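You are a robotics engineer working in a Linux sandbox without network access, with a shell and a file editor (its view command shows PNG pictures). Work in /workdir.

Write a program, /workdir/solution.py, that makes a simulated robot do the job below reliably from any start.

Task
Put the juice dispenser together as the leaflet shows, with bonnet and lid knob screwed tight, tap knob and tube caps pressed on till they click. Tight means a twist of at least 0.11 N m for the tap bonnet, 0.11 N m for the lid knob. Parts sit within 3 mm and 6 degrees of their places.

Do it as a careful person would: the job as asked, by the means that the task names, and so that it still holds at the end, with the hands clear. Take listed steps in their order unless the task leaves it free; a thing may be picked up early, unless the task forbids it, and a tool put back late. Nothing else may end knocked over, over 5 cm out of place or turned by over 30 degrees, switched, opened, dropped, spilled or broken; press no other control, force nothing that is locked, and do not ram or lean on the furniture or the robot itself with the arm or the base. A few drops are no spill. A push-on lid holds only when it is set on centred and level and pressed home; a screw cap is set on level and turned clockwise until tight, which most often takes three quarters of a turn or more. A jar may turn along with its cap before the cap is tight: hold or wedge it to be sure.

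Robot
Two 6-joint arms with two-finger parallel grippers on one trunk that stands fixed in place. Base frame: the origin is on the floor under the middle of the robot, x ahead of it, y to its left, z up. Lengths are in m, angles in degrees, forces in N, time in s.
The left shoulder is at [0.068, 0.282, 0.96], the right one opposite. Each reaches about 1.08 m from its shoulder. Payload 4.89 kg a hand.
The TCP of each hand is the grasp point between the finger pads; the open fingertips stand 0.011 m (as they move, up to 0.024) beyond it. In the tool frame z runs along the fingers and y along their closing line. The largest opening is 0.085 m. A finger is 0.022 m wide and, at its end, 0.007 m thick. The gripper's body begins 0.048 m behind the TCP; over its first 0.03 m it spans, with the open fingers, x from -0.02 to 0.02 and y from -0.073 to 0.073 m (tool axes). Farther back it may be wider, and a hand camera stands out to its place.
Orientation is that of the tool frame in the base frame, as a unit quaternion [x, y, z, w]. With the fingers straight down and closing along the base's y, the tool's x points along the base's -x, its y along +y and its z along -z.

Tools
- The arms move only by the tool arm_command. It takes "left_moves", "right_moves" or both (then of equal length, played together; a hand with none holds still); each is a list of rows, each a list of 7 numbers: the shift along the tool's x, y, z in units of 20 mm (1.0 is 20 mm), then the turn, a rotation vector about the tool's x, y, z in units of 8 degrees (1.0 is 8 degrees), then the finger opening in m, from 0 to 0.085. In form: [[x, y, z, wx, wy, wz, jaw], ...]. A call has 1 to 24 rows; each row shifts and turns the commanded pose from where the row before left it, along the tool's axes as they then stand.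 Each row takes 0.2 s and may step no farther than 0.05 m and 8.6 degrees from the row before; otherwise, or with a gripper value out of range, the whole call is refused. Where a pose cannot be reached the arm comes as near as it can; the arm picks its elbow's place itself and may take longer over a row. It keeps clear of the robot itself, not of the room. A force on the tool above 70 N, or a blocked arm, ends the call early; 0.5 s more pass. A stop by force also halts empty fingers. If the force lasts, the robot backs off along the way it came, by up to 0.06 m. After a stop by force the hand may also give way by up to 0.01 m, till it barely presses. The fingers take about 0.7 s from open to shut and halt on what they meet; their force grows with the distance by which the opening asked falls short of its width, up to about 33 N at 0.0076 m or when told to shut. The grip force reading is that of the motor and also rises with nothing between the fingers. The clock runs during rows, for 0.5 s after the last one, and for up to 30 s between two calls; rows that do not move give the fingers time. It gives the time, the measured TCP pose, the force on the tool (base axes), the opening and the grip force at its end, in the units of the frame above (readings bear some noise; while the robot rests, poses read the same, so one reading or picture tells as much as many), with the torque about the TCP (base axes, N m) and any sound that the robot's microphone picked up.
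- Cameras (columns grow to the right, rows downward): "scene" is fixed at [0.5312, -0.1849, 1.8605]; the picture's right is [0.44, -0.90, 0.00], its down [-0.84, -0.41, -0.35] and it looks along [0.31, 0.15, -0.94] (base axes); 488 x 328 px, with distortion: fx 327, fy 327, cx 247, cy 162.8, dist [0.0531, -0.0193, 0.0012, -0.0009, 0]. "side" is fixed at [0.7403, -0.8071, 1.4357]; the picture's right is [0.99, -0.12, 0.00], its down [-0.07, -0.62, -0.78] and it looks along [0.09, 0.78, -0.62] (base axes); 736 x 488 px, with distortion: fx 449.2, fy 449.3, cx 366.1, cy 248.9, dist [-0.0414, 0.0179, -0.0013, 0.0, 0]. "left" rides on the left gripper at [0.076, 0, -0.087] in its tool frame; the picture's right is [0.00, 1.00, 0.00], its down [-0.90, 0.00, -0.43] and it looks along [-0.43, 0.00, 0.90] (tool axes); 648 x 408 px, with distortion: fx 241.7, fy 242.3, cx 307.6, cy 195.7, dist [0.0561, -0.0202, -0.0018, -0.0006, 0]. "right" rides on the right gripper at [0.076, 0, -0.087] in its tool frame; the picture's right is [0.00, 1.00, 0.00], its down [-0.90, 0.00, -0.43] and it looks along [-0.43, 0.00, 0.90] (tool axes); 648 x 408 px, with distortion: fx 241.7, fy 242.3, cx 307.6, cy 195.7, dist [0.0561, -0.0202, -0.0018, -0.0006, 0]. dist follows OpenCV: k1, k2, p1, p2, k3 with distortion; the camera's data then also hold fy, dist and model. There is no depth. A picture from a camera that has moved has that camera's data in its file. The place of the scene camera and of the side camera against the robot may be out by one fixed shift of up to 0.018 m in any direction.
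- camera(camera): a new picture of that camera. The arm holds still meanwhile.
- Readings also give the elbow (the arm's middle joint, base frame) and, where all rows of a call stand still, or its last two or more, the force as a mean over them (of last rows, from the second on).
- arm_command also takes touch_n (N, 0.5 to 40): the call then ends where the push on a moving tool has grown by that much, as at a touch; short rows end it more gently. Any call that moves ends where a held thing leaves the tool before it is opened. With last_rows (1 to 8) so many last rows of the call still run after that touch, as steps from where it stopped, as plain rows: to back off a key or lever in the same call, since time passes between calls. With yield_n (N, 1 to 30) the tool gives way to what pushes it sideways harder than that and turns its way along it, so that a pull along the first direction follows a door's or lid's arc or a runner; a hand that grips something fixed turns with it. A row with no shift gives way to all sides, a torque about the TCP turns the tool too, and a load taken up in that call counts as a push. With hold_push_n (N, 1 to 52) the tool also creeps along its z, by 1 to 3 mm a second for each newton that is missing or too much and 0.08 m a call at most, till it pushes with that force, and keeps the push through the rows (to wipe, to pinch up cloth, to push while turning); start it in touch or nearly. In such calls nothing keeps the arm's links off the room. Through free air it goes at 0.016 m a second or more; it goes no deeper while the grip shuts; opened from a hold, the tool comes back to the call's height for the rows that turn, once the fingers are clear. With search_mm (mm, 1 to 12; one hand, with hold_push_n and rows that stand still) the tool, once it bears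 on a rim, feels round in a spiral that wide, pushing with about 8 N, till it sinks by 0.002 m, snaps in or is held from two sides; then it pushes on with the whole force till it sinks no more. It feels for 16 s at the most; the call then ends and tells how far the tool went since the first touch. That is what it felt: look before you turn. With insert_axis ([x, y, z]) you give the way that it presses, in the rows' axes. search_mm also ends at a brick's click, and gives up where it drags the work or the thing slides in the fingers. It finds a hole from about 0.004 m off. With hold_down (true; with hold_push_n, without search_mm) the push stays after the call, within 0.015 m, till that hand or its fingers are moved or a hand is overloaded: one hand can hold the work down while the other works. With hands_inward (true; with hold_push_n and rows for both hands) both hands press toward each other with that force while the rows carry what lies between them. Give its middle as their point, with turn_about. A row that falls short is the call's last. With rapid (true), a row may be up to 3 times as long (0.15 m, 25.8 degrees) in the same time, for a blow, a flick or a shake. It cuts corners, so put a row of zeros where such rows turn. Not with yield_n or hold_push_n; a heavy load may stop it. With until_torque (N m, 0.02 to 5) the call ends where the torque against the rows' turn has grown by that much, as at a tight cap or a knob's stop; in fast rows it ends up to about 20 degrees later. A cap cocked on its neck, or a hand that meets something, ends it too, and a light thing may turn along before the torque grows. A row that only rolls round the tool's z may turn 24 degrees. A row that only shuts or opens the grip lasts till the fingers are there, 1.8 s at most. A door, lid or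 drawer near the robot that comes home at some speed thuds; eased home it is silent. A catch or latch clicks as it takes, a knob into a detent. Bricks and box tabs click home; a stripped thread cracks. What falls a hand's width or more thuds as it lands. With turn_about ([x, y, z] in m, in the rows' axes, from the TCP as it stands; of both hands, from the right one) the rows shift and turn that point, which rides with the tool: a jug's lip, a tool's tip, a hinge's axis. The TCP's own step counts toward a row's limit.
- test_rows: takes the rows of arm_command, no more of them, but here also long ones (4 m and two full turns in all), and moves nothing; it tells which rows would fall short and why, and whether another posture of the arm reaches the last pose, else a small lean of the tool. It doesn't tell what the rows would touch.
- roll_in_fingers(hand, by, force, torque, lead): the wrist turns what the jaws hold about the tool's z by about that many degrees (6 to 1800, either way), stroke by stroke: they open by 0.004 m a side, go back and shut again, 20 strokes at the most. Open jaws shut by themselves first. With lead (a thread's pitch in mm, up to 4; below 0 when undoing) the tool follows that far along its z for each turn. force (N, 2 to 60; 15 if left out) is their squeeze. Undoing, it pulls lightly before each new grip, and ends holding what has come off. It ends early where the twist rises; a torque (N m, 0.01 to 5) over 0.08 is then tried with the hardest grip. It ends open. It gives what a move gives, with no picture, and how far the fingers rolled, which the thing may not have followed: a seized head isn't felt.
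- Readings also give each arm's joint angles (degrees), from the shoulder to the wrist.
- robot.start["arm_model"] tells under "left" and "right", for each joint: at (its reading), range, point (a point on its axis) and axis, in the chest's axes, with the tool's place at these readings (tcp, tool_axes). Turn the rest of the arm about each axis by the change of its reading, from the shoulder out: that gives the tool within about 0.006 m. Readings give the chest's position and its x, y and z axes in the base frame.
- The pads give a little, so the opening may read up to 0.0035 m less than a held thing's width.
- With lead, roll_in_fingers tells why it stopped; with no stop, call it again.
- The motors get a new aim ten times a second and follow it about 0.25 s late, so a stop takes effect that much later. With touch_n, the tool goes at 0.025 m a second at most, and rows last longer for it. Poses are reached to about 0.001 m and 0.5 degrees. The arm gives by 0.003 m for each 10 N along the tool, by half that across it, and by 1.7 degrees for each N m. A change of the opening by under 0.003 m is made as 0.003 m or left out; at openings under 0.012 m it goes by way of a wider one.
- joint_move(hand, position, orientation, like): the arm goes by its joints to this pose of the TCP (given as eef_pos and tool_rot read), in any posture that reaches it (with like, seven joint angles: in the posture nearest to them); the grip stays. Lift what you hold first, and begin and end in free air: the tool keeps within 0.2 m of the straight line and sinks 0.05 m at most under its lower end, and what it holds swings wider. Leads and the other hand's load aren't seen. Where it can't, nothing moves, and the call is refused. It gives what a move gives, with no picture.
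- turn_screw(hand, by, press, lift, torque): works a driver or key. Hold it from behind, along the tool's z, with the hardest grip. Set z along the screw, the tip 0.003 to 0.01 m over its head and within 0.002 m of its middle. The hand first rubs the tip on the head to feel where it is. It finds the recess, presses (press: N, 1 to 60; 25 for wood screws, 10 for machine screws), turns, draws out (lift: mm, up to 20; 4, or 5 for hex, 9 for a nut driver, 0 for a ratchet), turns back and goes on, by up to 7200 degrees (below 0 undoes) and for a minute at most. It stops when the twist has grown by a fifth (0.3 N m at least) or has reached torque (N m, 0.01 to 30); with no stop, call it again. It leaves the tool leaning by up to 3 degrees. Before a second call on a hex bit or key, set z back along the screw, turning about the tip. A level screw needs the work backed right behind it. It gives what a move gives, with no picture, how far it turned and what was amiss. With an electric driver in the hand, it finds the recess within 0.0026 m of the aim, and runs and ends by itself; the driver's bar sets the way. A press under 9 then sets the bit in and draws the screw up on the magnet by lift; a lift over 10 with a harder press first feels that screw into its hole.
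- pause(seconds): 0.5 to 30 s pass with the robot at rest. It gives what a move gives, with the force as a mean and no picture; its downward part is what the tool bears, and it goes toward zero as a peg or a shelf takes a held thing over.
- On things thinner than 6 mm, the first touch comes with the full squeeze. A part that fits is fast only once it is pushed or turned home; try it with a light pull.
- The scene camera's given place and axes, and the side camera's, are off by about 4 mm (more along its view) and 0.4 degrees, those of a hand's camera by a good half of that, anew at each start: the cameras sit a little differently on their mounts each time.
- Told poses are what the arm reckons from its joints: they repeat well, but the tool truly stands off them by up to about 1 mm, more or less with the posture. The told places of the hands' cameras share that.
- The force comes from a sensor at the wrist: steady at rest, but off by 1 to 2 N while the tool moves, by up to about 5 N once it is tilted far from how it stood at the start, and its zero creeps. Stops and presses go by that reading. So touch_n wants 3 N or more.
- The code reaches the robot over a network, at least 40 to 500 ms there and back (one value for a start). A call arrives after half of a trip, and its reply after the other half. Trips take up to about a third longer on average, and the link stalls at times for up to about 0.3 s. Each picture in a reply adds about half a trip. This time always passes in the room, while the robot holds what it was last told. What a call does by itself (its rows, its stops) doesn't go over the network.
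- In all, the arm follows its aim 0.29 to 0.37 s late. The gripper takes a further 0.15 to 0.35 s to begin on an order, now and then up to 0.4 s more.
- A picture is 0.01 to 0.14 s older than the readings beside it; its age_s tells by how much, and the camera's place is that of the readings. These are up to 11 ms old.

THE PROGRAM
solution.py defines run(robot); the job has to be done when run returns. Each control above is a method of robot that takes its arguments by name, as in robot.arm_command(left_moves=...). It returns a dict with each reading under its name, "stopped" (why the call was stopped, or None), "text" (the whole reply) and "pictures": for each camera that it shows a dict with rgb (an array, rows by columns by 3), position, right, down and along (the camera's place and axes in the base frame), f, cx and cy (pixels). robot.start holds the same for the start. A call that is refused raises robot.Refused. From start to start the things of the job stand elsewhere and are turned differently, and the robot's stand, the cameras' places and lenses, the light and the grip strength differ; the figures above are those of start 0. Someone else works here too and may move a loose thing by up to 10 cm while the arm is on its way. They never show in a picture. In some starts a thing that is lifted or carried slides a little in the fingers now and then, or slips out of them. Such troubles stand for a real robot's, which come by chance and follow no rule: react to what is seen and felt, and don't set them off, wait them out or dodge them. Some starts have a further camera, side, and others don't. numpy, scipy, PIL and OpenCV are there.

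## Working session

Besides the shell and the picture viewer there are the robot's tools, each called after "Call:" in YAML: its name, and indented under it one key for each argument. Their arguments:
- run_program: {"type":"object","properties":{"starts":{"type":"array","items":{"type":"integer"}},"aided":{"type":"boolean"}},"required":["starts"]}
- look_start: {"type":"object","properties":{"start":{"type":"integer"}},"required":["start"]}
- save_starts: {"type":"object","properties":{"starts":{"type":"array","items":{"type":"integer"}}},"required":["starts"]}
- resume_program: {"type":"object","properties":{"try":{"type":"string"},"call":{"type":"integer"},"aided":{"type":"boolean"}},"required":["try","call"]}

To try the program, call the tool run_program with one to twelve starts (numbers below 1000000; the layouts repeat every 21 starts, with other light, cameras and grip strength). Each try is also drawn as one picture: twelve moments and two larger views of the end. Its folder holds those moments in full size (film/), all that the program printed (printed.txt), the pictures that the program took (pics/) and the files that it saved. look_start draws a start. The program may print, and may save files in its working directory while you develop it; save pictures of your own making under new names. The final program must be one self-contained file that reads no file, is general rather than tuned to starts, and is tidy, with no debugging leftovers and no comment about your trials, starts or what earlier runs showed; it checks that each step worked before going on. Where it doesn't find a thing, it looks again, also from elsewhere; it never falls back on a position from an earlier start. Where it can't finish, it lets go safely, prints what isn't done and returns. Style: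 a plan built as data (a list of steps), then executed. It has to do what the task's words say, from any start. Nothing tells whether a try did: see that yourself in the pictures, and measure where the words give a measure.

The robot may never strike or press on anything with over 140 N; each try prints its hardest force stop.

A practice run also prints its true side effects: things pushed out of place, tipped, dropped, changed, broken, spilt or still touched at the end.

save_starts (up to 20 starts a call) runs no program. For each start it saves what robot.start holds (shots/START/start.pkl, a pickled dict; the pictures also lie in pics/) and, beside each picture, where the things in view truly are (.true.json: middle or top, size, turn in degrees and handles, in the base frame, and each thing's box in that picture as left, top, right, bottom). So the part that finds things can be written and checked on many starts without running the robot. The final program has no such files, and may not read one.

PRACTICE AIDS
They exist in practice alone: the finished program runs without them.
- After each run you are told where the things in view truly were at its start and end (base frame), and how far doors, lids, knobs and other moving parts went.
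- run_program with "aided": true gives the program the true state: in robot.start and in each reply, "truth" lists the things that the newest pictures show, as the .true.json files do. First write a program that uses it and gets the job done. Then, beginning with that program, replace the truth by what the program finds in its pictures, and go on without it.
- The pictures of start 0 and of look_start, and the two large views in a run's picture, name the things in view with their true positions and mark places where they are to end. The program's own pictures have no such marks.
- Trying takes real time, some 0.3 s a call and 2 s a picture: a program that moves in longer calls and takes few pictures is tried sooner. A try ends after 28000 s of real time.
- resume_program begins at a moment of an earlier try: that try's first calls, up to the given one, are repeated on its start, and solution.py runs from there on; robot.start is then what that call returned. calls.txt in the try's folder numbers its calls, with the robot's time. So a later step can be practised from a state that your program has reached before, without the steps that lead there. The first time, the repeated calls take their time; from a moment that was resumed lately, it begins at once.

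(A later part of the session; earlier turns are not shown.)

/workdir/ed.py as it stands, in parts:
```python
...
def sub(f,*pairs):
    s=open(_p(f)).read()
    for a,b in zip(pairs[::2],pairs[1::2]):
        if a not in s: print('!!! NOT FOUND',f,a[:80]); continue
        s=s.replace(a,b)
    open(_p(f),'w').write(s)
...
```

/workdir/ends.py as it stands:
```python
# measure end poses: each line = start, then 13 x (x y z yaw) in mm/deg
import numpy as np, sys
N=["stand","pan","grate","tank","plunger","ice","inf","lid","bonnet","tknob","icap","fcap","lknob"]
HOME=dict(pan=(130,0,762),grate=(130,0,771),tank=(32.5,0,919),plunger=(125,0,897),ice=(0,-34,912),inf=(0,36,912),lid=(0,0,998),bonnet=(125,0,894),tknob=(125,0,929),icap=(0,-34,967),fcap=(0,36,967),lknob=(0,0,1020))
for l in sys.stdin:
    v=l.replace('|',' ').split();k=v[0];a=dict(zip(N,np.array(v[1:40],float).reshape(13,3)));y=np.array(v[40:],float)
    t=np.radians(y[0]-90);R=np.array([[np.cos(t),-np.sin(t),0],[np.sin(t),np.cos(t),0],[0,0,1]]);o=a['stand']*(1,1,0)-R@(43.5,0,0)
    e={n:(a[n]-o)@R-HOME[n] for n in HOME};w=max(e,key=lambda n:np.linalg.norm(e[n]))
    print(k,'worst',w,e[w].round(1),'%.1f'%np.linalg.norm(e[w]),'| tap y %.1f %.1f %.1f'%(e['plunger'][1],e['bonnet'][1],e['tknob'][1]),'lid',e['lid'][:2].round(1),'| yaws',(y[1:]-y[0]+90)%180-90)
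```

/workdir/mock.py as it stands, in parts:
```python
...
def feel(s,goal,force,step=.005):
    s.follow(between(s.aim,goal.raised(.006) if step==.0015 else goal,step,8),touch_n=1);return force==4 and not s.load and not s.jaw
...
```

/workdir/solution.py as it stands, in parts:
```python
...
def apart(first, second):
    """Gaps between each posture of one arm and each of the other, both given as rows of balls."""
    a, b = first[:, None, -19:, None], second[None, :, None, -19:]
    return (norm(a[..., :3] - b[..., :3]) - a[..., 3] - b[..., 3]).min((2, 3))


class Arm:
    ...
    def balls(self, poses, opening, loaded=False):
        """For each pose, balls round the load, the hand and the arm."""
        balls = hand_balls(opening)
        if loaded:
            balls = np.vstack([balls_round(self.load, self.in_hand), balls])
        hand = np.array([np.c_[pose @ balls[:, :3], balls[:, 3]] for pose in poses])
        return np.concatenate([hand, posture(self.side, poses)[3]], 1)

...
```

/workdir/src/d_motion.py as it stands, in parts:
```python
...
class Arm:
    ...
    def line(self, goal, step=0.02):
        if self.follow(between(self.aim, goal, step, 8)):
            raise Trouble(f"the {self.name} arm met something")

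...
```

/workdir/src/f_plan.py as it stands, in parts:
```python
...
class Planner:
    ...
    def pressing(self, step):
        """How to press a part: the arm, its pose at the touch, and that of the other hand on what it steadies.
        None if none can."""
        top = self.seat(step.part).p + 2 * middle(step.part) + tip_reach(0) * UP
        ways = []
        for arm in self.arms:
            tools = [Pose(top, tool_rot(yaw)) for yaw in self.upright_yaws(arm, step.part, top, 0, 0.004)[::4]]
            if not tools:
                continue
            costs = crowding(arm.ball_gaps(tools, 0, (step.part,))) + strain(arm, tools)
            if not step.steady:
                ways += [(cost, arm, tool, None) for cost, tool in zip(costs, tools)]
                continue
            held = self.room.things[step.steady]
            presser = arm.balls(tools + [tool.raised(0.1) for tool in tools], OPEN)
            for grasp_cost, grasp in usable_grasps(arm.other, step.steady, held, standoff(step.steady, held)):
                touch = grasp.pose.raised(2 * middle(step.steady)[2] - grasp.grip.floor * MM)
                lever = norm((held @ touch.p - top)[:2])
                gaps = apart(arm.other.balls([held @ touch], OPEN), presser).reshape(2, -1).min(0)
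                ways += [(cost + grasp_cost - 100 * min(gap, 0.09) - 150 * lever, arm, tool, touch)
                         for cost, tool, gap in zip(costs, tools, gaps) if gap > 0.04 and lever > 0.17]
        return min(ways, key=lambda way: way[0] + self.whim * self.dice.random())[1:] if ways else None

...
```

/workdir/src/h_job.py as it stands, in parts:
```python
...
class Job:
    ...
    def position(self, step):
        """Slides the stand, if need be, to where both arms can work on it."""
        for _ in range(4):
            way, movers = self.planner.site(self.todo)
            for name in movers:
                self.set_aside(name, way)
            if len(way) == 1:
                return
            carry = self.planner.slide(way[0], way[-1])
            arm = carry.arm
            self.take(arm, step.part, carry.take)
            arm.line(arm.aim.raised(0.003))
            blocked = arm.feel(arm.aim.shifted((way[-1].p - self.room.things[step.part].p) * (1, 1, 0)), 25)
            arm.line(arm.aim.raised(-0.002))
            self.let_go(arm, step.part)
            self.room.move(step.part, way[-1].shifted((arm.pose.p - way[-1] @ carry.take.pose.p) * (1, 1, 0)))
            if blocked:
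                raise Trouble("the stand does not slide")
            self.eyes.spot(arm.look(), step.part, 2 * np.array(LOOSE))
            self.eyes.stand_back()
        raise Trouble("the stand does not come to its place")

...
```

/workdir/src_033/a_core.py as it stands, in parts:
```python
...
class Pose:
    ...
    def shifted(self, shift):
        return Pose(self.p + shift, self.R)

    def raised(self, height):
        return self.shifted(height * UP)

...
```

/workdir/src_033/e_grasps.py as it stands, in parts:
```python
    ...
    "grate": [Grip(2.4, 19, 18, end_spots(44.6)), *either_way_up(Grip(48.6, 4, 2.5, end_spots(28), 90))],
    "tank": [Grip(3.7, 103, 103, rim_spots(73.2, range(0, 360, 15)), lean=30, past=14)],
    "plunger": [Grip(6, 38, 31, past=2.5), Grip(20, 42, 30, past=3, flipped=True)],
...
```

```bash
cd /workdir; export OMP_NUM_THREADS=1; python3 - <<'E'
from ed import *
sub('e_grasps.py','lean=30, past=14','lean=50, past=14')
sub('h_job.py','''to where both arms can work on it."""''','''to where both arms can work on it.

        The hand bears part of its weight all the way, or the leading edge of its plate would dig in.
        """''','''            arm.line(arm.aim.raised(0.003))
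            blocked = arm.feel(arm.aim.shifted((way[-1].p - self.room.things[step.part].p) * (1, 1, 0)), 25)
            arm.line(arm.aim.raised(-0.002))
''','''            shift = (way[-1].p - self.room.things[step.part].p) * (1, 1, 0)
            arm.line(arm.aim.raised(0.006))
            blocked = arm.feel(arm.aim.shifted(shift).raised(0.0015), 25)
            arm.line(arm.aim.raised(-0.005))
''')
E
./build.sh; python3 unused.py; BRIEF=1 timeout 570 python3 mock.py "list(range(21))+[37,276]" > v/m21b.txt; diff <(cut -d/ -f2- v/m21.txt) <(cut -d/ -f2- v/m21b.txt)
```

```text
local find_leaflet {'score'}
def run
long lines []
1c1
< 784 site[-0.08  0.17]['tank', 'bonnet', 'tap knob'] *tank:L0/0 *bnet:R0/0 *tnob:R0/0 *llid:R10/0 *lnob:R7/0
---
> 777 site[-0.08  0.17]['tank', 'bonnet', 'tap knob'] *tank:L0/0 *bnet:R0/0 *tnob:R0/0 *llid:R10/0 *lnob:R7/0
3c3
< 698 site[-0.06 -0.05]['pan'] *ppan:R0/0 *llid:R6/0 *lnob:R6/0
---
> 644 *llid:R6/0 *lnob:R6/0
7c7
< 785 site[-0.04 -0.03]['pan', 'lid'] *ppan:R0/0 *llid:R0/0 *pger:L18/40 *iube:R25/40 *iser:L13/0 *icap:L12/0
---
> 778 site[-0.04 -0.03]['pan', 'lid'] *ppan:R0/0 *llid:R0/0 *pger:L18/40 *iube:R25/40 *iser:L13/0 *icap:L12/0
11,12c11,12
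< 684 site[-0.08 -0.04]['pan'] *ppan:R1/0 *iube:L14/0 *iser:L18/20
< 662 site[-0.05  0.01]['tap knob'] *tnob:R0/0 *pger:L16/30
---
> 685 site[-0.08 -0.04]['pan'] *ppan:R1/0 *iube:L14/0 *iser:L18/20
> 663 site[-0.05  0.01]['tap knob'] *tnob:R0/0 *pger:L16/30
21c21,23
< 778 site[-0.09 -0.01]['plunger', 'bonnet'] *pger:L0/0 *bnet:R0/0 *tank:L8/0 *iube:L14/0 *iser:L13/0 *icap:L12/0
---
> 772 site[-0.09 -0.01]['plunger', 'bonnet'] *pger:L0/0 *bnet:R0/0 *tank:L8/0 *iube:L14/0 *iser:L13/0 *icap:L12/0
> 730 site[-0.05 -0.04]['tap knob'] *tnob:L0/0 *tank:L16/40 *iube:L13/0 *icap:L15/0
> 873 site[-0.12 -0.07]['pan', 'infuser', 'infuser cap'] *ppan:L1/0 *iser:L0/0 *icap:R0/0 *tank:L17/40 *bnet:L15/0 *tnob:L13/0 *iube:L13/0 *icap:L12/0
```

```bash
cd /workdir; export OMP_NUM_THREADS=1; python3 - <<'E'
from ed import *
sub('f_plan.py','''                gaps = apart(arm.other.balls([held @ touch]''','''                if lever < 0.17 or abs(grasp.lean) > 30:
                    continue
                gaps = apart(arm.other.balls([held @ touch]''',' if gap > 0.04 and lever > 0.17]',' if gap > 0.04]')
E
./build.sh; python3 unused.py; BRIEF=1 timeout 570 python3 mock.py "list(range(21))+[37,276]" > v/m21b.txt; diff <(cut -d' ' -f1,3- v/m21.txt) <(cut -d' ' -f1,3- v/m21b.txt); cp -r src src_038; md5sum solution.py
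```

```text
local find_leaflet {'score'}
def run
long lines []
21a22,23
> 37 site[-0.07 -0.02]['tap knob'] *tnob:L0/0 *tank:L16/40 *iube:L13/0 *icap:L13/0
> 276 site[-0.12 -0.07]['pan', 'infuser', 'infuser cap'] *ppan:L1/0 *iser:L0/0 *icap:R0/0 *tank:L17/40 *bnet:L15/0 *tnob:L13/0 *iube:L13/0 *icap:L12/0
9061adfa9d09babbfd3eab535db796aa  solution.py
```

Call:
run_program:
  starts: [155,156,157,158,159,160,161,162,163,164,165,167]

```text
start 155: the program ran to its end; ended at 1400 s after 646 calls; force stops 0; side effects: none; picture: runs/038_start155/film.png
truly, at the start (base frame, m): juice dispenser stand middle [0.814, 0.257, 0.803], turned -79.0 degrees; drip pan middle [0.71, 0.03, 0.75], turned 46.0 degrees; drip grate middle [0.756, -0.13, 0.756], turned 23.0 degrees; juice tank middle [0.853, 0.481, 0.807], turned 97.0 degrees; tap plunger middle [0.638, 0.285, 0.769], turned -36.0 degrees; ice tube middle [0.571, 0.526, 0.796], turned -37.0 degrees; fruit infuser middle [0.635, 0.47, 0.796], turned -93.0 degrees; tank lid middle [0.934, 0.037, 0.759], turned -64.0 degrees; tap bonnet middle [0.532, 0.677, 0.748], turned -79.0 degrees; tap knob middle [0.591, 0.666, 0.753], turned -54.0 degrees; ice tube cap middle [0.888, 0.702, 0.747], turned -22.0 degrees; fruit infuser cap middle [0.76, 0.629, 0.747], turned -138.0 degrees; lid knob middle [0.948, -0.177, 0.754], turned 159.0 degrees
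truly, at the end (base frame, m): juice dispenser stand middle [0.744, 0.145, 0.803], turned -76.0 degrees; drip pan middle [0.66, 0.123, 0.762], turned 105.0 degrees; drip grate middle [0.661, 0.123, 0.771], turned 105.0 degrees; juice tank middle [0.756, 0.147, 0.919], turned -76.0 degrees; tap plunger middle [0.666, 0.125, 0.897], turned -52.0 degrees; ice tube middle [0.78, 0.188, 0.912], turned -143.0 degrees; fruit infuser middle [0.796, 0.119, 0.912], turned 169.0 degrees; tank lid middle [0.787, 0.155, 0.998], turned -47.0 degrees; tap bonnet middle [0.666, 0.125, 0.894], turned -141.0 degrees; tap knob middle [0.666, 0.125, 0.929], turned -115.0 degrees; ice tube cap middle [0.78, 0.188, 0.967], turned -125.0 degrees; fruit infuser cap middle [0.796, 0.119, 0.967], turned 133.0 degrees; lid knob middle [0.787, 0.155, 1.02], turned -169.0 degrees
The dispenser is put together.

start 156: the program ran to its end; ended at 2009 s after 947 calls; force stops 0; side effects: none; picture: runs/038_start156/film.png
truly, at the start (base frame, m): juice dispenser stand middle [0.83, -0.052, 0.803], turned -107.0 degrees; drip pan middle [0.646, -0.216, 0.75], turned 112.0 degrees; drip grate middle [0.751, -0.244, 0.756], turned -102.0 degrees; juice tank middle [0.904, 0.167, 0.807], turned -110.0 degrees; tap plunger middle [0.753, 0.214, 0.769], turned -178.0 degrees; ice tube middle [1.027, 0.281, 0.796], turned 69.0 degrees; fruit infuser middle [0.787, 0.394, 0.796], turned -93.0 degrees; tank lid middle [0.884, -0.281, 0.759], turned -1.0 degrees; tap bonnet middle [0.847, 0.323, 0.748], turned 12.0 degrees; tap knob middle [1.071, 0.213, 0.753], turned 155.0 degrees; ice tube cap middle [0.859, 0.456, 0.747], turned 106.0 degrees; fruit infuser cap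 middle [0.923, 0.376, 0.747], turned 169.0 degrees; lid knob middle [0.758, -0.44, 0.754], turned 14.0 degrees
truly, at the end (base frame, m): juice dispenser stand middle [0.76, -0.103, 0.803], turned -103.0 degrees; drip pan middle [0.675, -0.083, 0.762], turned 77.0 degrees; drip grate middle [0.675, -0.083, 0.771], turned -103.0 degrees; juice tank middle [0.772, -0.106, 0.919], turned -104.0 degrees; tap plunger middle [0.682, -0.084, 0.897], turned 176.0 degrees; ice tube middle [0.811, -0.081, 0.912], turned 53.0 degrees; fruit infuser middle [0.795, -0.148, 0.912], turned -64.0 degrees; tank lid middle [0.804, -0.113, 0.998], turned 14.0 degrees; tap bonnet middle [0.682, -0.083, 0.894], turned -31.0 degrees; tap knob middle [0.682, -0.084, 0.929], turned -27.0 degrees; ice tube cap middle [0.811, -0.081, 0.967], turned 144.0 degrees; fruit infuser cap middle [0.795, -0.148, 0.967], turned 0.0 degrees; lid knob middle [0.804, -0.113, 1.02], turned 47.0 degrees
Trying to place the ice tube: the ice tube slipped out of the fingers
Trying to place the ice tube: the ice tube slipped out of the fingers
The dispenser is put together.

start 157: the program ran to its end; ended at 1182 s after 614 calls; force stops 0; side effects: none; picture: runs/038_start157/film.png
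truly, at the start (base frame, m): juice dispenser stand middle [0.837, -0.068, 0.803], turned -92.0 degrees; drip pan middle [0.719, -0.24, 0.75], turned 9.0 degrees; drip grate middle [0.821, -0.497, 0.756], turned -92.0 degrees; juice tank middle [0.833, 0.124, 0.807], turned -99.0 degrees; tap plunger middle [0.803, 0.378, 0.769], turned -11.0 degrees; ice tube middle [0.842, 0.284, 0.796], turned 165.0 degrees; fruit infuser middle [0.972, 0.067, 0.796], turned -6.0 degrees; tank lid middle [0.858, -0.331, 0.759], turned 84.0 degrees; tap bonnet middle [0.935, 0.302, 0.748], turned 32.0 degrees; tap knob middle [0.754, 0.288, 0.753], turned -113.0 degrees; ice tube cap middle [0.652, 0.057, 0.747], turned -155.0 degrees; fruit infuser cap middle [0.655, 0.177, 0.747], turned -100.0 degrees; lid knob middle [0.673, -0.355, 0.754], turned 63.0 degrees
truly, at the end (base frame, m): juice dispenser stand middle [0.757, -0.111, 0.803], turned -91.0 degrees; drip pan middle [0.67, -0.109, 0.762], turned 89.0 degrees; drip grate middle [0.67, -0.109, 0.771], turned -92.0 degrees; juice tank middle [0.769, -0.112, 0.919], turned -92.0 degrees; tap plunger middle [0.677, -0.109, 0.897], turned -52.0 degrees; ice tube middle [0.802, -0.079, 0.912], turned -146.0 degrees; fruit infuser middle [0.801, -0.149, 0.912], turned 58.0 degrees; tank lid middle [0.802, -0.112, 0.998], turned 106.0 degrees; tap bonnet middle [0.677, -0.109, 0.894], turned 38.0 degrees; tap knob middle [0.677, -0.109, 0.929], turned -137.0 degrees; ice tube cap middle [0.802, -0.079, 0.967], turned -91.0 degrees; fruit infuser cap middle [0.801, -0.149, 0.967], turned -51.0 degrees; lid knob middle [0.802, -0.112, 1.02], turned 85.0 degrees
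The dispenser is put together.

start 158: the program ran to its end; ended at 1100 s after 606 calls; force stops 0; side effects: none; picture: runs/038_start158/film.png
truly, at the start (base frame, m): juice dispenser stand middle [0.78, 0.061, 0.803], turned -88.0 degrees; drip pan middle [0.719, -0.374, 0.75], turned -47.0 degrees; drip grate middle [0.72, -0.139, 0.756], turned -149.0 degrees; juice tank middle [0.863, 0.286, 0.807], turned -108.0 degrees; tap plunger middle [0.994, 0.079, 0.769], turned 100.0 degrees; ice tube middle [0.985, 0.519, 0.796], turned 140.0 degrees; fruit infuser middle [0.705, 0.438, 0.796], turned 91.0 degrees; tank lid middle [0.885, -0.167, 0.759], turned -78.0 degrees; tap bonnet middle [0.893, 0.454, 0.748], turned 123.0 degrees; tap knob middle [0.687, 0.185, 0.753], turned 153.0 degrees; ice tube cap middle [0.624, 0.537, 0.747], turned 167.0 degrees; fruit infuser cap middle [0.647, 0.266, 0.747], turned -67.0 degrees; lid knob middle [0.907, -0.314, 0.754], turned 57.0 degrees
truly, at the end (base frame, m): juice dispenser stand middle [0.731, 0.072, 0.803], turned -89.0 degrees; drip pan middle [0.644, 0.071, 0.762], turned -89.0 degrees; drip grate middle [0.644, 0.071, 0.771], turned -90.0 degrees; juice tank middle [0.743, 0.071, 0.919], turned -90.0 degrees; tap plunger middle [0.651, 0.071, 0.897], turned 144.0 degrees; ice tube middle [0.775, 0.105, 0.912], turned -147.0 degrees; fruit infuser middle [0.775, 0.035, 0.912], turned -5.0 degrees; tank lid middle [0.776, 0.071, 0.998], turned -48.0 degrees; tap bonnet middle [0.65, 0.072, 0.894], turned 75.0 degrees; tap knob middle [0.651, 0.071, 0.929], turned -134.0 degrees; ice tube cap middle [0.775, 0.105, 0.967], turned 38.0 degrees; fruit infuser cap middle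 [0.775, 0.035, 0.967], turned -151.0 degrees; lid knob middle [0.776, 0.071, 1.02], turned 86.0 degrees
The dispenser is put together.

start 159: the program ran to its end; ended at 1148 s after 559 calls; force stops 0; side effects: none; picture: runs/038_start159/film.png
truly, at the start (base frame, m): juice dispenser stand middle [0.86, 0.119, 0.803], turned -77.0 degrees; drip pan middle [0.883, -0.337, 0.75], turned -81.0 degrees; drip grate middle [0.743, -0.29, 0.756], turned 7.0 degrees; juice tank middle [0.862, 0.322, 0.807], turned -79.0 degrees; tap plunger middle [0.663, 0.335, 0.769], turned 179.0 degrees; ice tube middle [0.993, 0.435, 0.796], turned -12.0 degrees; fruit infuser middle [0.882, 0.464, 0.796], turned -3.0 degrees; tank lid middle [0.75, -0.115, 0.759], turned 101.0 degrees; tap bonnet middle [0.723, 0.5, 0.748], turned -108.0 degrees; tap knob middle [0.586, 0.389, 0.753], turned 71.0 degrees; ice tube cap middle [0.658, 0.147, 0.747], turned -50.0 degrees; fruit infuser cap middle [0.623, 0.482, 0.747], turned -152.0 degrees; lid knob middle [1.011, -0.255, 0.754], turned -97.0 degrees
truly, at the end (base frame, m): juice dispenser stand middle [0.764, 0.115, 0.803], turned -79.0 degrees; drip pan middle [0.678, 0.099, 0.762], turned -80.0 degrees; drip grate middle [0.678, 0.099, 0.771], turned 100.0 degrees; juice tank middle [0.775, 0.117, 0.919], turned -80.0 degrees; tap plunger middle [0.684, 0.101, 0.897], turned 149.0 degrees; ice tube middle [0.802, 0.156, 0.912], turned 77.0 degrees; fruit infuser middle [0.813, 0.086, 0.912], turned -94.0 degrees; tank lid middle [0.807, 0.122, 0.998], turned 57.0 degrees; tap bonnet middle [0.684, 0.101, 0.894], turned -155.0 degrees; tap knob middle [0.684, 0.101, 0.929], turned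 41.0 degrees; ice tube cap middle [0.802, 0.156, 0.967], turned -110.0 degrees; fruit infuser cap middle [0.813, 0.086, 0.967], turned 102.0 degrees; lid knob middle [0.807, 0.122, 1.02], turned -66.0 degrees
The dispenser is put together.

start 160: the program ran to its end; ended at 1182 s after 662 calls; force stops 0; side effects: none; picture: runs/038_start160/film.png
truly, at the start (base frame, m): juice dispenser stand middle [0.833, 0.023, 0.803], turned 91.0 degrees; drip pan middle [0.707, -0.161, 0.75], turned -7.0 degrees; drip grate middle [0.706, -0.296, 0.756], turned 16.0 degrees; juice tank middle [0.973, 0.342, 0.807], turned -167.0 degrees; tap plunger middle [0.8, -0.127, 0.769], turned 56.0 degrees; ice tube middle [0.786, 0.318, 0.796], turned 13.0 degrees; fruit infuser middle [0.698, 0.171, 0.796], turned -172.0 degrees; tank lid middle [0.904, -0.251, 0.759], turned -55.0 degrees; tap bonnet middle [0.695, 0.374, 0.748], turned -6.0 degrees; tap knob middle [0.651, 0.044, 0.753], turned 72.0 degrees; ice tube cap middle [0.688, 0.549, 0.747], turned -157.0 degrees; fruit infuser cap middle [0.694, 0.284, 0.747], turned 41.0 degrees; lid knob middle [0.787, -0.412, 0.754], turned 153.0 degrees
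truly, at the end (base frame, m): juice dispenser stand middle [0.775, 0.127, 0.803], turned 100.0 degrees; drip pan middle [0.86, 0.142, 0.762], turned -80.0 degrees; drip grate middle [0.86, 0.142, 0.771], turned -80.0 degrees; juice tank middle [0.765, 0.125, 0.919], turned 99.0 degrees; tap plunger middle [0.856, 0.14, 0.897], turned 90.0 degrees; ice tube middle [0.739, 0.087, 0.912], turned -75.0 degrees; fruit infuser middle [0.727, 0.156, 0.912], turned 127.0 degrees; tank lid middle [0.734, 0.121, 0.998], turned -23.0 degrees; tap bonnet middle [0.856, 0.14, 0.894], turned -154.0 degrees; tap knob middle [0.856, 0.14, 0.929], turned 120.0 degrees; ice tube cap middle [0.739, 0.087, 0.967], turned 101.0 degrees; fruit infuser cap middle [0.727, 0.156, 0.967], turned -49.0 degrees; lid knob middle [0.734, 0.121, 1.02], turned -160.0 degrees
The dispenser is put together.

start 161: the program ran to its end; ended at 1379 s after 738 calls; force stops 0; side effects: none; picture: runs/038_start161/film.png
truly, at the start (base frame, m): juice dispenser stand middle [0.836, 0.025, 0.803], turned 86.0 degrees; drip pan middle [0.715, -0.18, 0.75], turned 130.0 degrees; drip grate middle [0.787, -0.313, 0.756], turned -179.0 degrees; juice tank middle [0.837, 0.276, 0.807], turned -82.0 degrees; tap plunger middle [0.668, -0.08, 0.769], turned 37.0 degrees; ice tube middle [1.007, 0.47, 0.796], turned 18.0 degrees; fruit infuser middle [0.669, 0.406, 0.796], turned 132.0 degrees; tank lid middle [0.976, -0.231, 0.759], turned 124.0 degrees; tap bonnet middle [0.639, 0.04, 0.748], turned 93.0 degrees; tap knob middle [0.653, 0.185, 0.753], turned -140.0 degrees; ice tube cap middle [0.611, 0.331, 0.747], turned 32.0 degrees; fruit infuser cap middle [0.675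, 0.508, 0.747], turned 111.0 degrees; lid knob middle [0.809, -0.196, 0.754], turned 140.0 degrees
truly, at the end (base frame, m): juice dispenser stand middle [0.77, 0.14, 0.803], turned 91.0 degrees; drip pan middle [0.856, 0.142, 0.762], turned -89.0 degrees; drip grate middle [0.856, 0.143, 0.771], turned 91.0 degrees; juice tank middle [0.76, 0.141, 0.919], turned 91.0 degrees; tap plunger middle [0.852, 0.142, 0.897], turned 45.0 degrees; ice tube middle [0.727, 0.106, 0.912], turned -74.0 degrees; fruit infuser middle [0.726, 0.175, 0.912], turned 37.0 degrees; tank lid middle [0.727, 0.14, 0.998], turned 153.0 degrees; tap bonnet middle [0.852, 0.142, 0.894], turned -2.0 degrees; tap knob middle [0.852, 0.142, 0.929], turned -129.0 degrees; ice tube cap middle [0.727, 0.106, 0.967], turned -70.0 degrees; fruit infuser cap middle [0.726, 0.175, 0.967], turned 0.0 degrees; lid knob middle [0.727, 0.14, 1.02], turned 170.0 degrees
Trying to place the grate: the grate is not where it was
The dispenser is put together.

start 162: the program ran to its end; ended at 1674 s after 837 calls; force stops 0; side effects: none; picture: runs/038_start162/film.png
truly, at the start (base frame, m): juice dispenser stand middle [0.8, 0.016, 0.803], turned -98.0 degrees; drip pan middle [0.7, -0.184, 0.75], turned 104.0 degrees; drip grate middle [0.784, -0.448, 0.756], turned -40.0 degrees; juice tank middle [1.003, 0.252, 0.807], turned -87.0 degrees; tap plunger middle [0.873, -0.156, 0.769], turned -63.0 degrees; ice tube middle [1.124, 0.389, 0.796], turned 155.0 degrees; fruit infuser middle [0.658, 0.279, 0.796], turned -89.0 degrees; tank lid middle [0.87, -0.278, 0.759], turned -98.0 degrees; tap bonnet middle [0.781, 0.366, 0.748], turned 87.0 degrees; tap knob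 middle [0.625, 0.327, 0.753], turned 100.0 degrees; ice tube cap middle [0.747, 0.276, 0.747], turned -104.0 degrees; fruit infuser cap middle [0.731, 0.174, 0.747], turned 26.0 degrees; lid knob middle [0.875, -0.434, 0.754], turned 154.0 degrees
truly, at the end (base frame, m): juice dispenser stand middle [0.76, 0.165, 0.803], turned -99.0 degrees; drip pan middle [0.674, 0.178, 0.762], turned 81.0 degrees; drip grate middle [0.674, 0.179, 0.771], turned -99.0 degrees; juice tank middle [0.772, 0.162, 0.919], turned -99.0 degrees; tap plunger middle [0.681, 0.177, 0.897], turned -47.0 degrees; ice tube middle [0.809, 0.191, 0.912], turned -128.0 degrees; fruit infuser middle [0.798, 0.121, 0.912], turned 164.0 degrees; tank lid middle [0.804, 0.157, 0.998], turned -78.0 degrees; tap bonnet middle [0.68, 0.177, 0.894], turned 41.0 degrees; tap knob middle [0.681, 0.177, 0.929], turned 88.0 degrees; ice tube cap middle [0.809, 0.191, 0.967], turned -23.0 degrees; fruit infuser cap middle [0.798, 0.121, 0.967], turned -54.0 degrees; lid knob middle [0.804, 0.157, 1.02], turned -157.0 degrees
Trying to place the grate: the grate slipped out of the fingers
Trying to place the bonnet: the bonnet slipped out of the fingers
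The dispenser is put together.

start 163: the program ran to its end; ended at 1661 s after 871 calls; force stops 0; side effects: none; picture: runs/038_start163/film.png
truly, at the start (base frame, m): juice dispenser stand middle [0.858, -0.177, 0.803], turned -100.0 degrees; drip pan middle [0.659, -0.342, 0.75], turned 157.0 degrees; drip grate middle [0.697, -0.654, 0.756], turned 145.0 degrees; juice tank middle [1.022, 0.03, 0.807], turned 86.0 degrees; tap plunger middle [0.876, -0.344, 0.769], turned 56.0 degrees; ice tube middle [0.896, 0.257, 0.796], turned -138.0 degrees; fruit infuser middle [0.707, 0.206, 0.796], turned 29.0 degrees; tank lid middle [0.815, -0.474, 0.759], turned -106.0 degrees; tap bonnet middle [0.802, 0.002, 0.748], turned 66.0 degrees; tap knob middle [0.642, -0.249, 0.753], turned -108.0 degrees; ice tube cap middle [0.728, 0.015, 0.747], turned -76.0 degrees; fruit infuser cap middle [0.808, 0.159, 0.747], turned -168.0 degrees; lid knob middle [0.639, -0.518, 0.754], turned 37.0 degrees
truly, at the end (base frame, m): juice dispenser stand middle [0.771, -0.132, 0.803], turned -103.0 degrees; drip pan middle [0.687, -0.114, 0.762], turned 77.0 degrees; drip grate middle [0.687, -0.113, 0.771], turned 78.0 degrees; juice tank middle [0.783, -0.135, 0.919], turned -103.0 degrees; tap plunger middle [0.693, -0.114, 0.897], turned 72.0 degrees; ice tube middle [0.823, -0.109, 0.912], turned -99.0 degrees; fruit infuser middle [0.807, -0.178, 0.912], turned -113.0 degrees; tank lid middle [0.816, -0.143, 0.998], turned -82.0 degrees; tap bonnet middle [0.693, -0.114, 0.894], turned 151.0 degrees; tap knob middle [0.693, -0.114, 0.929], turned -96.0 degrees; ice tube cap middle [0.823, -0.109, 0.967], turned -10.0 degrees; fruit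 infuser cap middle [0.807, -0.178, 0.967], turned 94.0 degrees; lid knob middle [0.816, -0.143, 1.02], turned 97.0 degrees
Trying to place the ice cap: the ice cap slipped out of the fingers
Trying to place the infuser cap: the infuser cap slipped out of the fingers
Trying to place the lid knob: the lid knob does not sit right in the fingers
The dispenser is put together.

start 164: the program ran to its end; ended at 1447 s after 701 calls; force stops 0; side effects: none; picture: runs/038_start164/film.png
truly, at the start (base frame, m): juice dispenser stand middle [0.752, -0.157, 0.803], turned -97.0 degrees; drip pan middle [0.682, -0.329, 0.75], turned 180.0 degrees; drip grate middle [0.673, -0.467, 0.756], turned -107.0 degrees; juice tank middle [0.844, 0.074, 0.807], turned -51.0 degrees; tap plunger middle [0.938, -0.103, 0.769], turned 15.0 degrees; ice tube middle [0.673, 0.163, 0.796], turned 75.0 degrees; fruit infuser middle [0.99, 0.257, 0.796], turned 11.0 degrees; tank lid middle [0.863, -0.38, 0.759], turned -103.0 degrees; tap bonnet middle [0.953, 0.335, 0.748], turned 103.0 degrees; tap knob middle [0.661, 0.073, 0.753], turned -106.0 degrees; ice tube cap middle [0.851, 0.314, 0.747], turned -103.0 degrees; fruit infuser cap middle [0.713, 0.293, 0.747], turned 20.0 degrees; lid knob middle [0.912, -0.251, 0.754], turned 153.0 degrees
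truly, at the end (base frame, m): juice dispenser stand middle [0.752, -0.157, 0.803], turned -97.0 degrees; drip pan middle [0.666, -0.147, 0.762], turned -96.0 degrees; drip grate middle [0.666, -0.147, 0.771], turned -96.0 degrees; juice tank middle [0.764, -0.16, 0.919], turned -97.0 degrees; tap plunger middle [0.672, -0.149, 0.897], turned 42.0 degrees; ice tube middle [0.8, -0.131, 0.912], turned 140.0 degrees; fruit infuser middle [0.791, -0.199, 0.912], turned 56.0 degrees; tank lid middle [0.796, -0.165, 0.998], turned -87.0 degrees; tap bonnet middle [0.672, -0.149, 0.894], turned 62.0 degrees; tap knob middle [0.672, -0.149, 0.929], turned -136.0 degrees; ice tube cap middle [0.8, -0.131, 0.967], turned -76.0 degrees; fruit infuser cap middle [0.791, -0.199, 0.967], turned 65.0 degrees; lid knob middle [0.796, -0.165, 1.02], turned 49.0 degrees
Trying to place the bonnet: the bonnet slipped out of the fingers
The dispenser is put together.

start 165: the program ran to its end; ended at 1577 s after 827 calls; force stops 0; side effects: none; picture: runs/038_start165/film.png
truly, at the start (base frame, m): juice dispenser stand middle [0.803, -0.042, 0.803], turned -88.0 degrees; drip pan middle [0.641, -0.193, 0.75], turned -179.0 degrees; drip grate middle [0.78, -0.45, 0.756], turned -9.0 degrees; juice tank middle [0.89, 0.181, 0.807], turned -89.0 degrees; tap plunger middle [0.735, 0.204, 0.769], turned 126.0 degrees; ice tube middle [1.019, 0.013, 0.796], turned -74.0 degrees; fruit infuser middle [0.954, 0.382, 0.796], turned 102.0 degrees; tank lid middle [0.827, -0.271, 0.759], turned 144.0 degrees; tap bonnet middle [0.66, 0.301, 0.748], turned -26.0 degrees; tap knob middle [0.966, 0.324, 0.753], turned -87.0 degrees; ice tube cap middle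 [0.802, 0.334, 0.747], turned 113.0 degrees; fruit infuser cap middle [0.726, 0.42, 0.747], turned -11.0 degrees; lid knob middle [0.633, -0.317, 0.754], turned 72.0 degrees
truly, at the end (base frame, m): juice dispenser stand middle [0.734, -0.076, 0.803], turned -87.0 degrees; drip pan middle [0.647, -0.081, 0.762], turned 93.0 degrees; drip grate middle [0.647, -0.081, 0.771], turned 93.0 degrees; juice tank middle [0.745, -0.076, 0.919], turned -87.0 degrees; tap plunger middle [0.653, -0.08, 0.897], turned 101.0 degrees; ice tube middle [0.776, -0.041, 0.912], turned -1.0 degrees; fruit infuser middle [0.779, -0.111, 0.912], turned 25.0 degrees; tank lid middle [0.779, -0.074, 0.998], turned 168.0 degrees; tap bonnet middle [0.653, -0.08, 0.894], turned -40.0 degrees; tap knob middle [0.653, -0.08, 0.929], turned -81.0 degrees; ice tube cap middle [0.776, -0.041, 0.967], turned 25.0 degrees; fruit infuser cap middle [0.779, -0.111, 0.967], turned -120.0 degrees; lid knob middle [0.779, -0.074, 1.02], turned 113.0 degrees
Trying to position the stand: the fingers did not get hold of the stand
Trying to place the infuser cap: the infuser cap slipped out of the fingers
The dispenser is put together.

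start 167: the program ran to its end; ended at 1382 s after 672 calls; force stops 0; side effects: none; picture: runs/038_start167/film.png
truly, at the start (base frame, m): juice dispenser stand middle [0.85, -0.102, 0.803], turned -97.0 degrees; drip pan middle [0.674, -0.426, 0.75], turned -153.0 degrees; drip grate middle [0.658, -0.568, 0.756], turned -63.0 degrees; juice tank middle [0.96, 0.122, 0.807], turned 180.0 degrees; tap plunger middle [0.632, -0.121, 0.769], turned -65.0 degrees; ice tube middle [0.721, 0.337, 0.796], turned 164.0 degrees; fruit infuser middle [0.797, 0.303, 0.796], turned 138.0 degrees; tank lid middle [0.86, -0.355, 0.759], turned -92.0 degrees; tap bonnet middle [0.668, -0.022, 0.748], turned 171.0 degrees; tap knob middle [0.752, 0.146, 0.753], turned -94.0 degrees; ice tube cap middle [0.892, 0.309, 0.747], turned -3.0 degrees; fruit infuser cap middle [0.704, 0.089, 0.747], turned -56.0 degrees; lid knob middle [0.788, -0.476, 0.754], turned -111.0 degrees
truly, at the end (base frame, m): juice dispenser stand middle [0.761, -0.116, 0.803], turned -95.0 degrees; drip pan middle [0.675, -0.108, 0.762], turned -95.0 degrees; drip grate middle [0.674, -0.108, 0.771], turned -96.0 degrees; juice tank middle [0.774, -0.117, 0.919], turned -96.0 degrees; tap plunger middle [0.682, -0.107, 0.897], turned -72.0 degrees; ice tube middle [0.809, -0.086, 0.912], turned -157.0 degrees; fruit infuser middle [0.802, -0.156, 0.912], turned 178.0 degrees; tank lid middle [0.807, -0.12, 0.998], turned -81.0 degrees; tap bonnet middle [0.682, -0.107, 0.894], turned 158.0 degrees; tap knob middle [0.682, -0.107, 0.929], turned -115.0 degrees; ice tube cap middle [0.809, -0.086, 0.967], turned 36.0 degrees; fruit infuser cap middle [0.802, -0.156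, 0.967], turned -63.0 degrees; lid knob middle [0.807, -0.12, 1.02], turned -85.0 degrees
The dispenser is put together.
```

```bash
cd /workdir && md5sum solution.py && wc -l solution.py && ls && ls runs | tail -15 && cat ends.py
```

```text
9061adfa9d09babbfd3eab535db796aa  solution.py
2188 solution.py
__pycache__
build.sh
bundle.py
crop.py
dev.py
ed.py
ends.py
fd1.py
fh.py
fitdim.py
geo.py
lay.py
lg.sh
lib0.py
mkload.py
mkmed.py
mock.py
mon.py
mont.py
ortho.py
pics
pk.py
plan.py
rp.py
runs
shots
show.py
slips.py
solution.py
src
src_025
src_027
src_029
src_032
src_033
src_038
src_old
start0
t1.py
t10.py
t11.py
t12.py
t13.py
t14.py
t15.py
t16.py
t17.py
t18.py
t19.py
t2.py
t20.py
t21.py
t22.py
t23.py
t24.py
t25.py
t26.py
t27.py
t28.py
t29.py
t3.py
t30.py
t31.py
t32.py
t4.py
t5.py
t6.py
t7.py
t8.py
t9.py
t9b.py
top.py
unused.py
v
yaw.py
037_start15
037_start20
037_start37
038_start155
038_start156
038_start157
038_start158
038_start159
038_start160
038_start161
038_start162
038_start163
038_start164
038_start165
038_start167
# measure end poses: each line = start, then 13 x (x y z yaw) in mm/deg
import numpy as np, sys
N=["stand","pan","grate","tank","plunger","ice","inf","lid","bonnet","tknob","icap","fcap","lknob"]
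HOME=dict(pan=(130,0,762),grate=(130,0,771),tank=(32.5,0,919),plunger=(125,0,897),ice=(0,-34,912),inf=(0,36,912),lid=(0,0,998),bonnet=(125,0,894),tknob=(125,0,929),icap=(0,-34,967),fcap=(0,36,967),lknob=(0,0,1020))
for l in sys.stdin:
    v=l.replace('|',' ').split();k=v[0];a=dict(zip(N,np.array(v[1:40],float).reshape(13,3)));y=np.array(v[40:],float)
    t=np.radians(y[0]-90);R=np.array([[np.cos(t),-np.sin(t),0],[np.sin(t),np.cos(t),0],[0,0,1]]);o=a['stand']*(1,1,0)-R@(43.5,0,0)
    e={n:(a[n]-o)@R-HOME[n] for n in HOME};w=max(e,key=lambda n:np.linalg.norm(e[n]))
    print(k,'worst',w,e[w].round(1),'%.1f'%np.linalg.norm(e[w]),'| tap y %.1f %.1f %.1f'%(e['plunger'][1],e['bonnet'][1],e['tknob'][1]),'lid',e['lid'][:2].round(1),'| yaws',(y[1:]-y[0]+90)%180-90)
```

```bash
cd /workdir && ls runs/038_start156 runs/038_start167 && cat runs/038_start167/printed.txt | tail -30
```

```text
runs/038_start156:
calls.txt
film
film.png
pics
printed.txt
solution.py

runs/038_start167:
calls.txt
film
film.png
pics
printed.txt
solution.py
The dispenser is put together.
```

View /workdir/runs/038_start156/film.png

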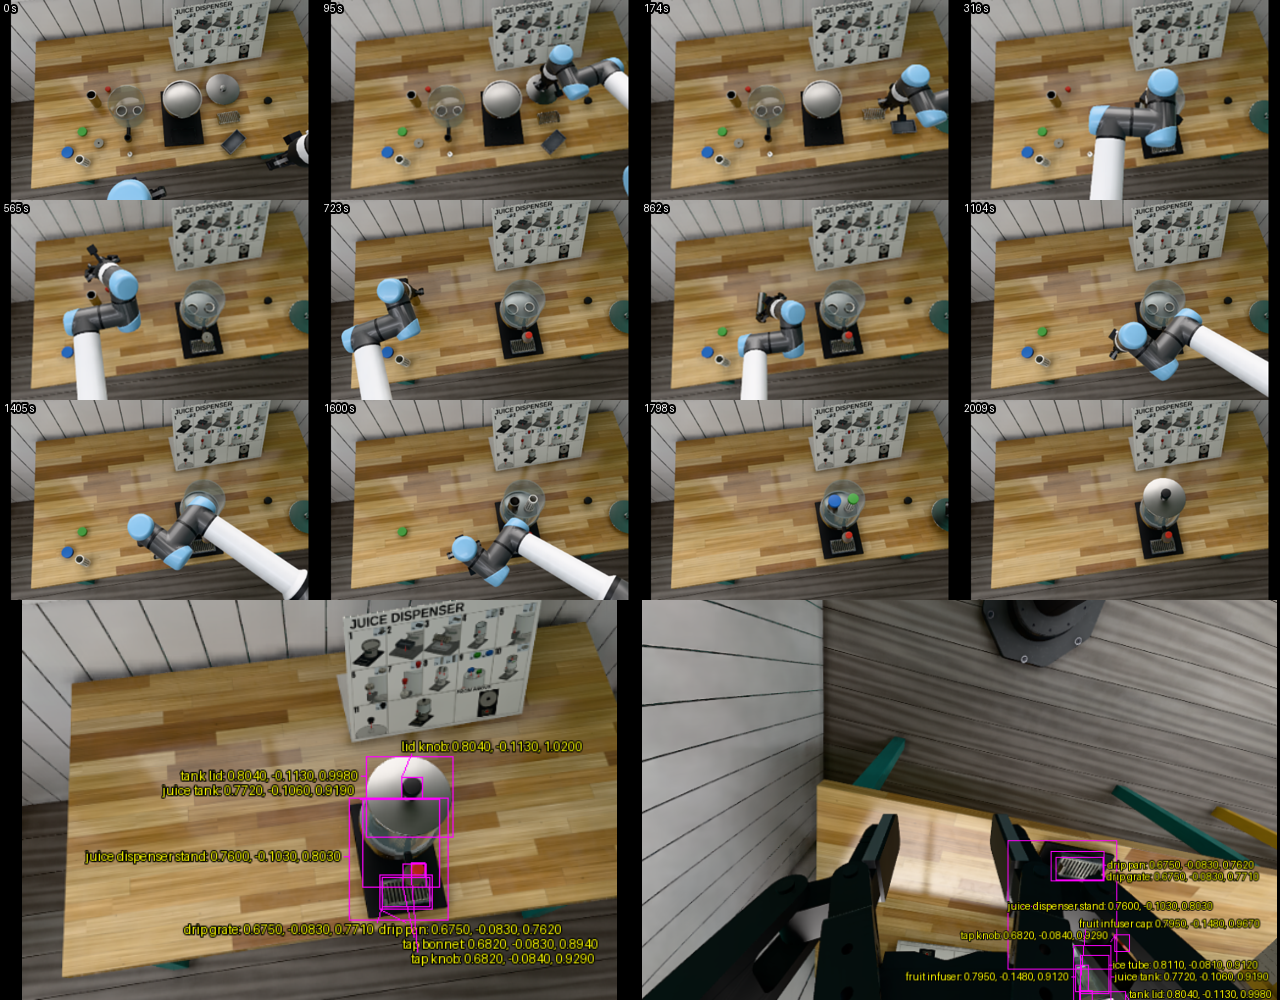

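View /workdir/runs/038_start167/film.png

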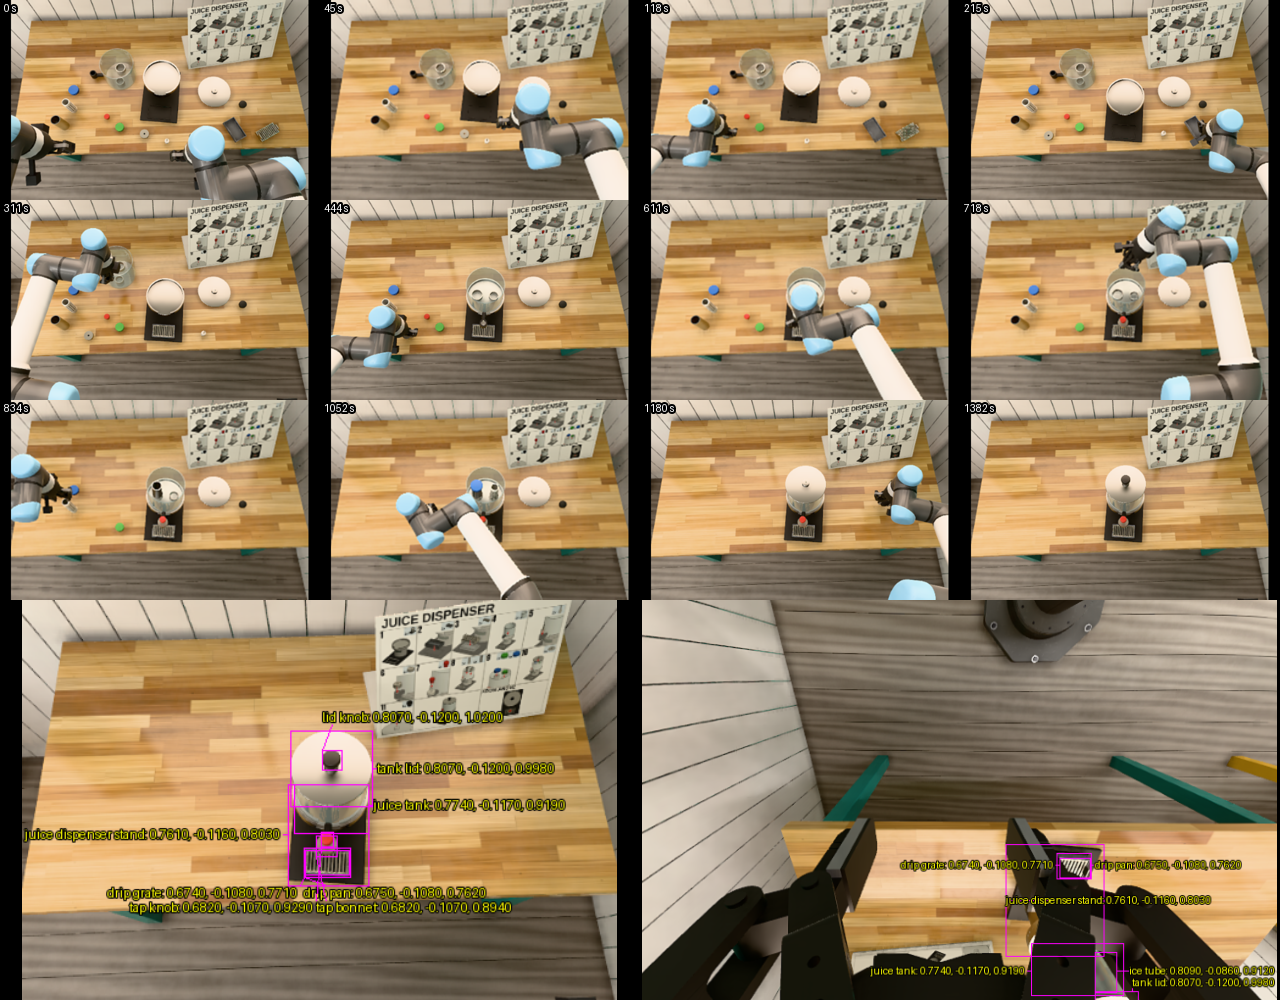

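```bash
cd /workdir && for d in runs/038_*; do echo "== $d $(md5sum < $d/solution.py | cut -c1-8)"; cat $d/printed.txt; done
```

```text
== runs/038_start155 9061adfa
The dispenser is put together.
== runs/038_start156 9061adfa
Trying to place the ice tube: the ice tube slipped out of the fingers
Trying to place the ice tube: the ice tube slipped out of the fingers
The dispenser is put together.
== runs/038_start157 9061adfa
The dispenser is put together.
== runs/038_start158 9061adfa
The dispenser is put together.
== runs/038_start159 9061adfa
The dispenser is put together.
== runs/038_start160 9061adfa
The dispenser is put together.
== runs/038_start161 9061adfa
Trying to place the grate: the grate is not where it was
The dispenser is put together.
== runs/038_start162 9061adfa
Trying to place the grate: the grate slipped out of the fingers
Trying to place the bonnet: the bonnet slipped out of the fingers
The dispenser is put together.
== runs/038_start163 9061adfa
Trying to place the ice cap: the ice cap slipped out of the fingers
Trying to place the infuser cap: the infuser cap slipped out of the fingers
Trying to place the lid knob: the lid knob does not sit right in the fingers
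The dispenser is put together.
== runs/038_start164 9061adfa
Trying to place the bonnet: the bonnet slipped out of the fingers
The dispenser is put together.
== runs/038_start165 9061adfa
Trying to position the stand: the fingers did not get hold of the stand
Trying to place the infuser cap: the infuser cap slipped out of the fingers
The dispenser is put together.
== runs/038_start167 9061adfa
The dispenser is put together.
```

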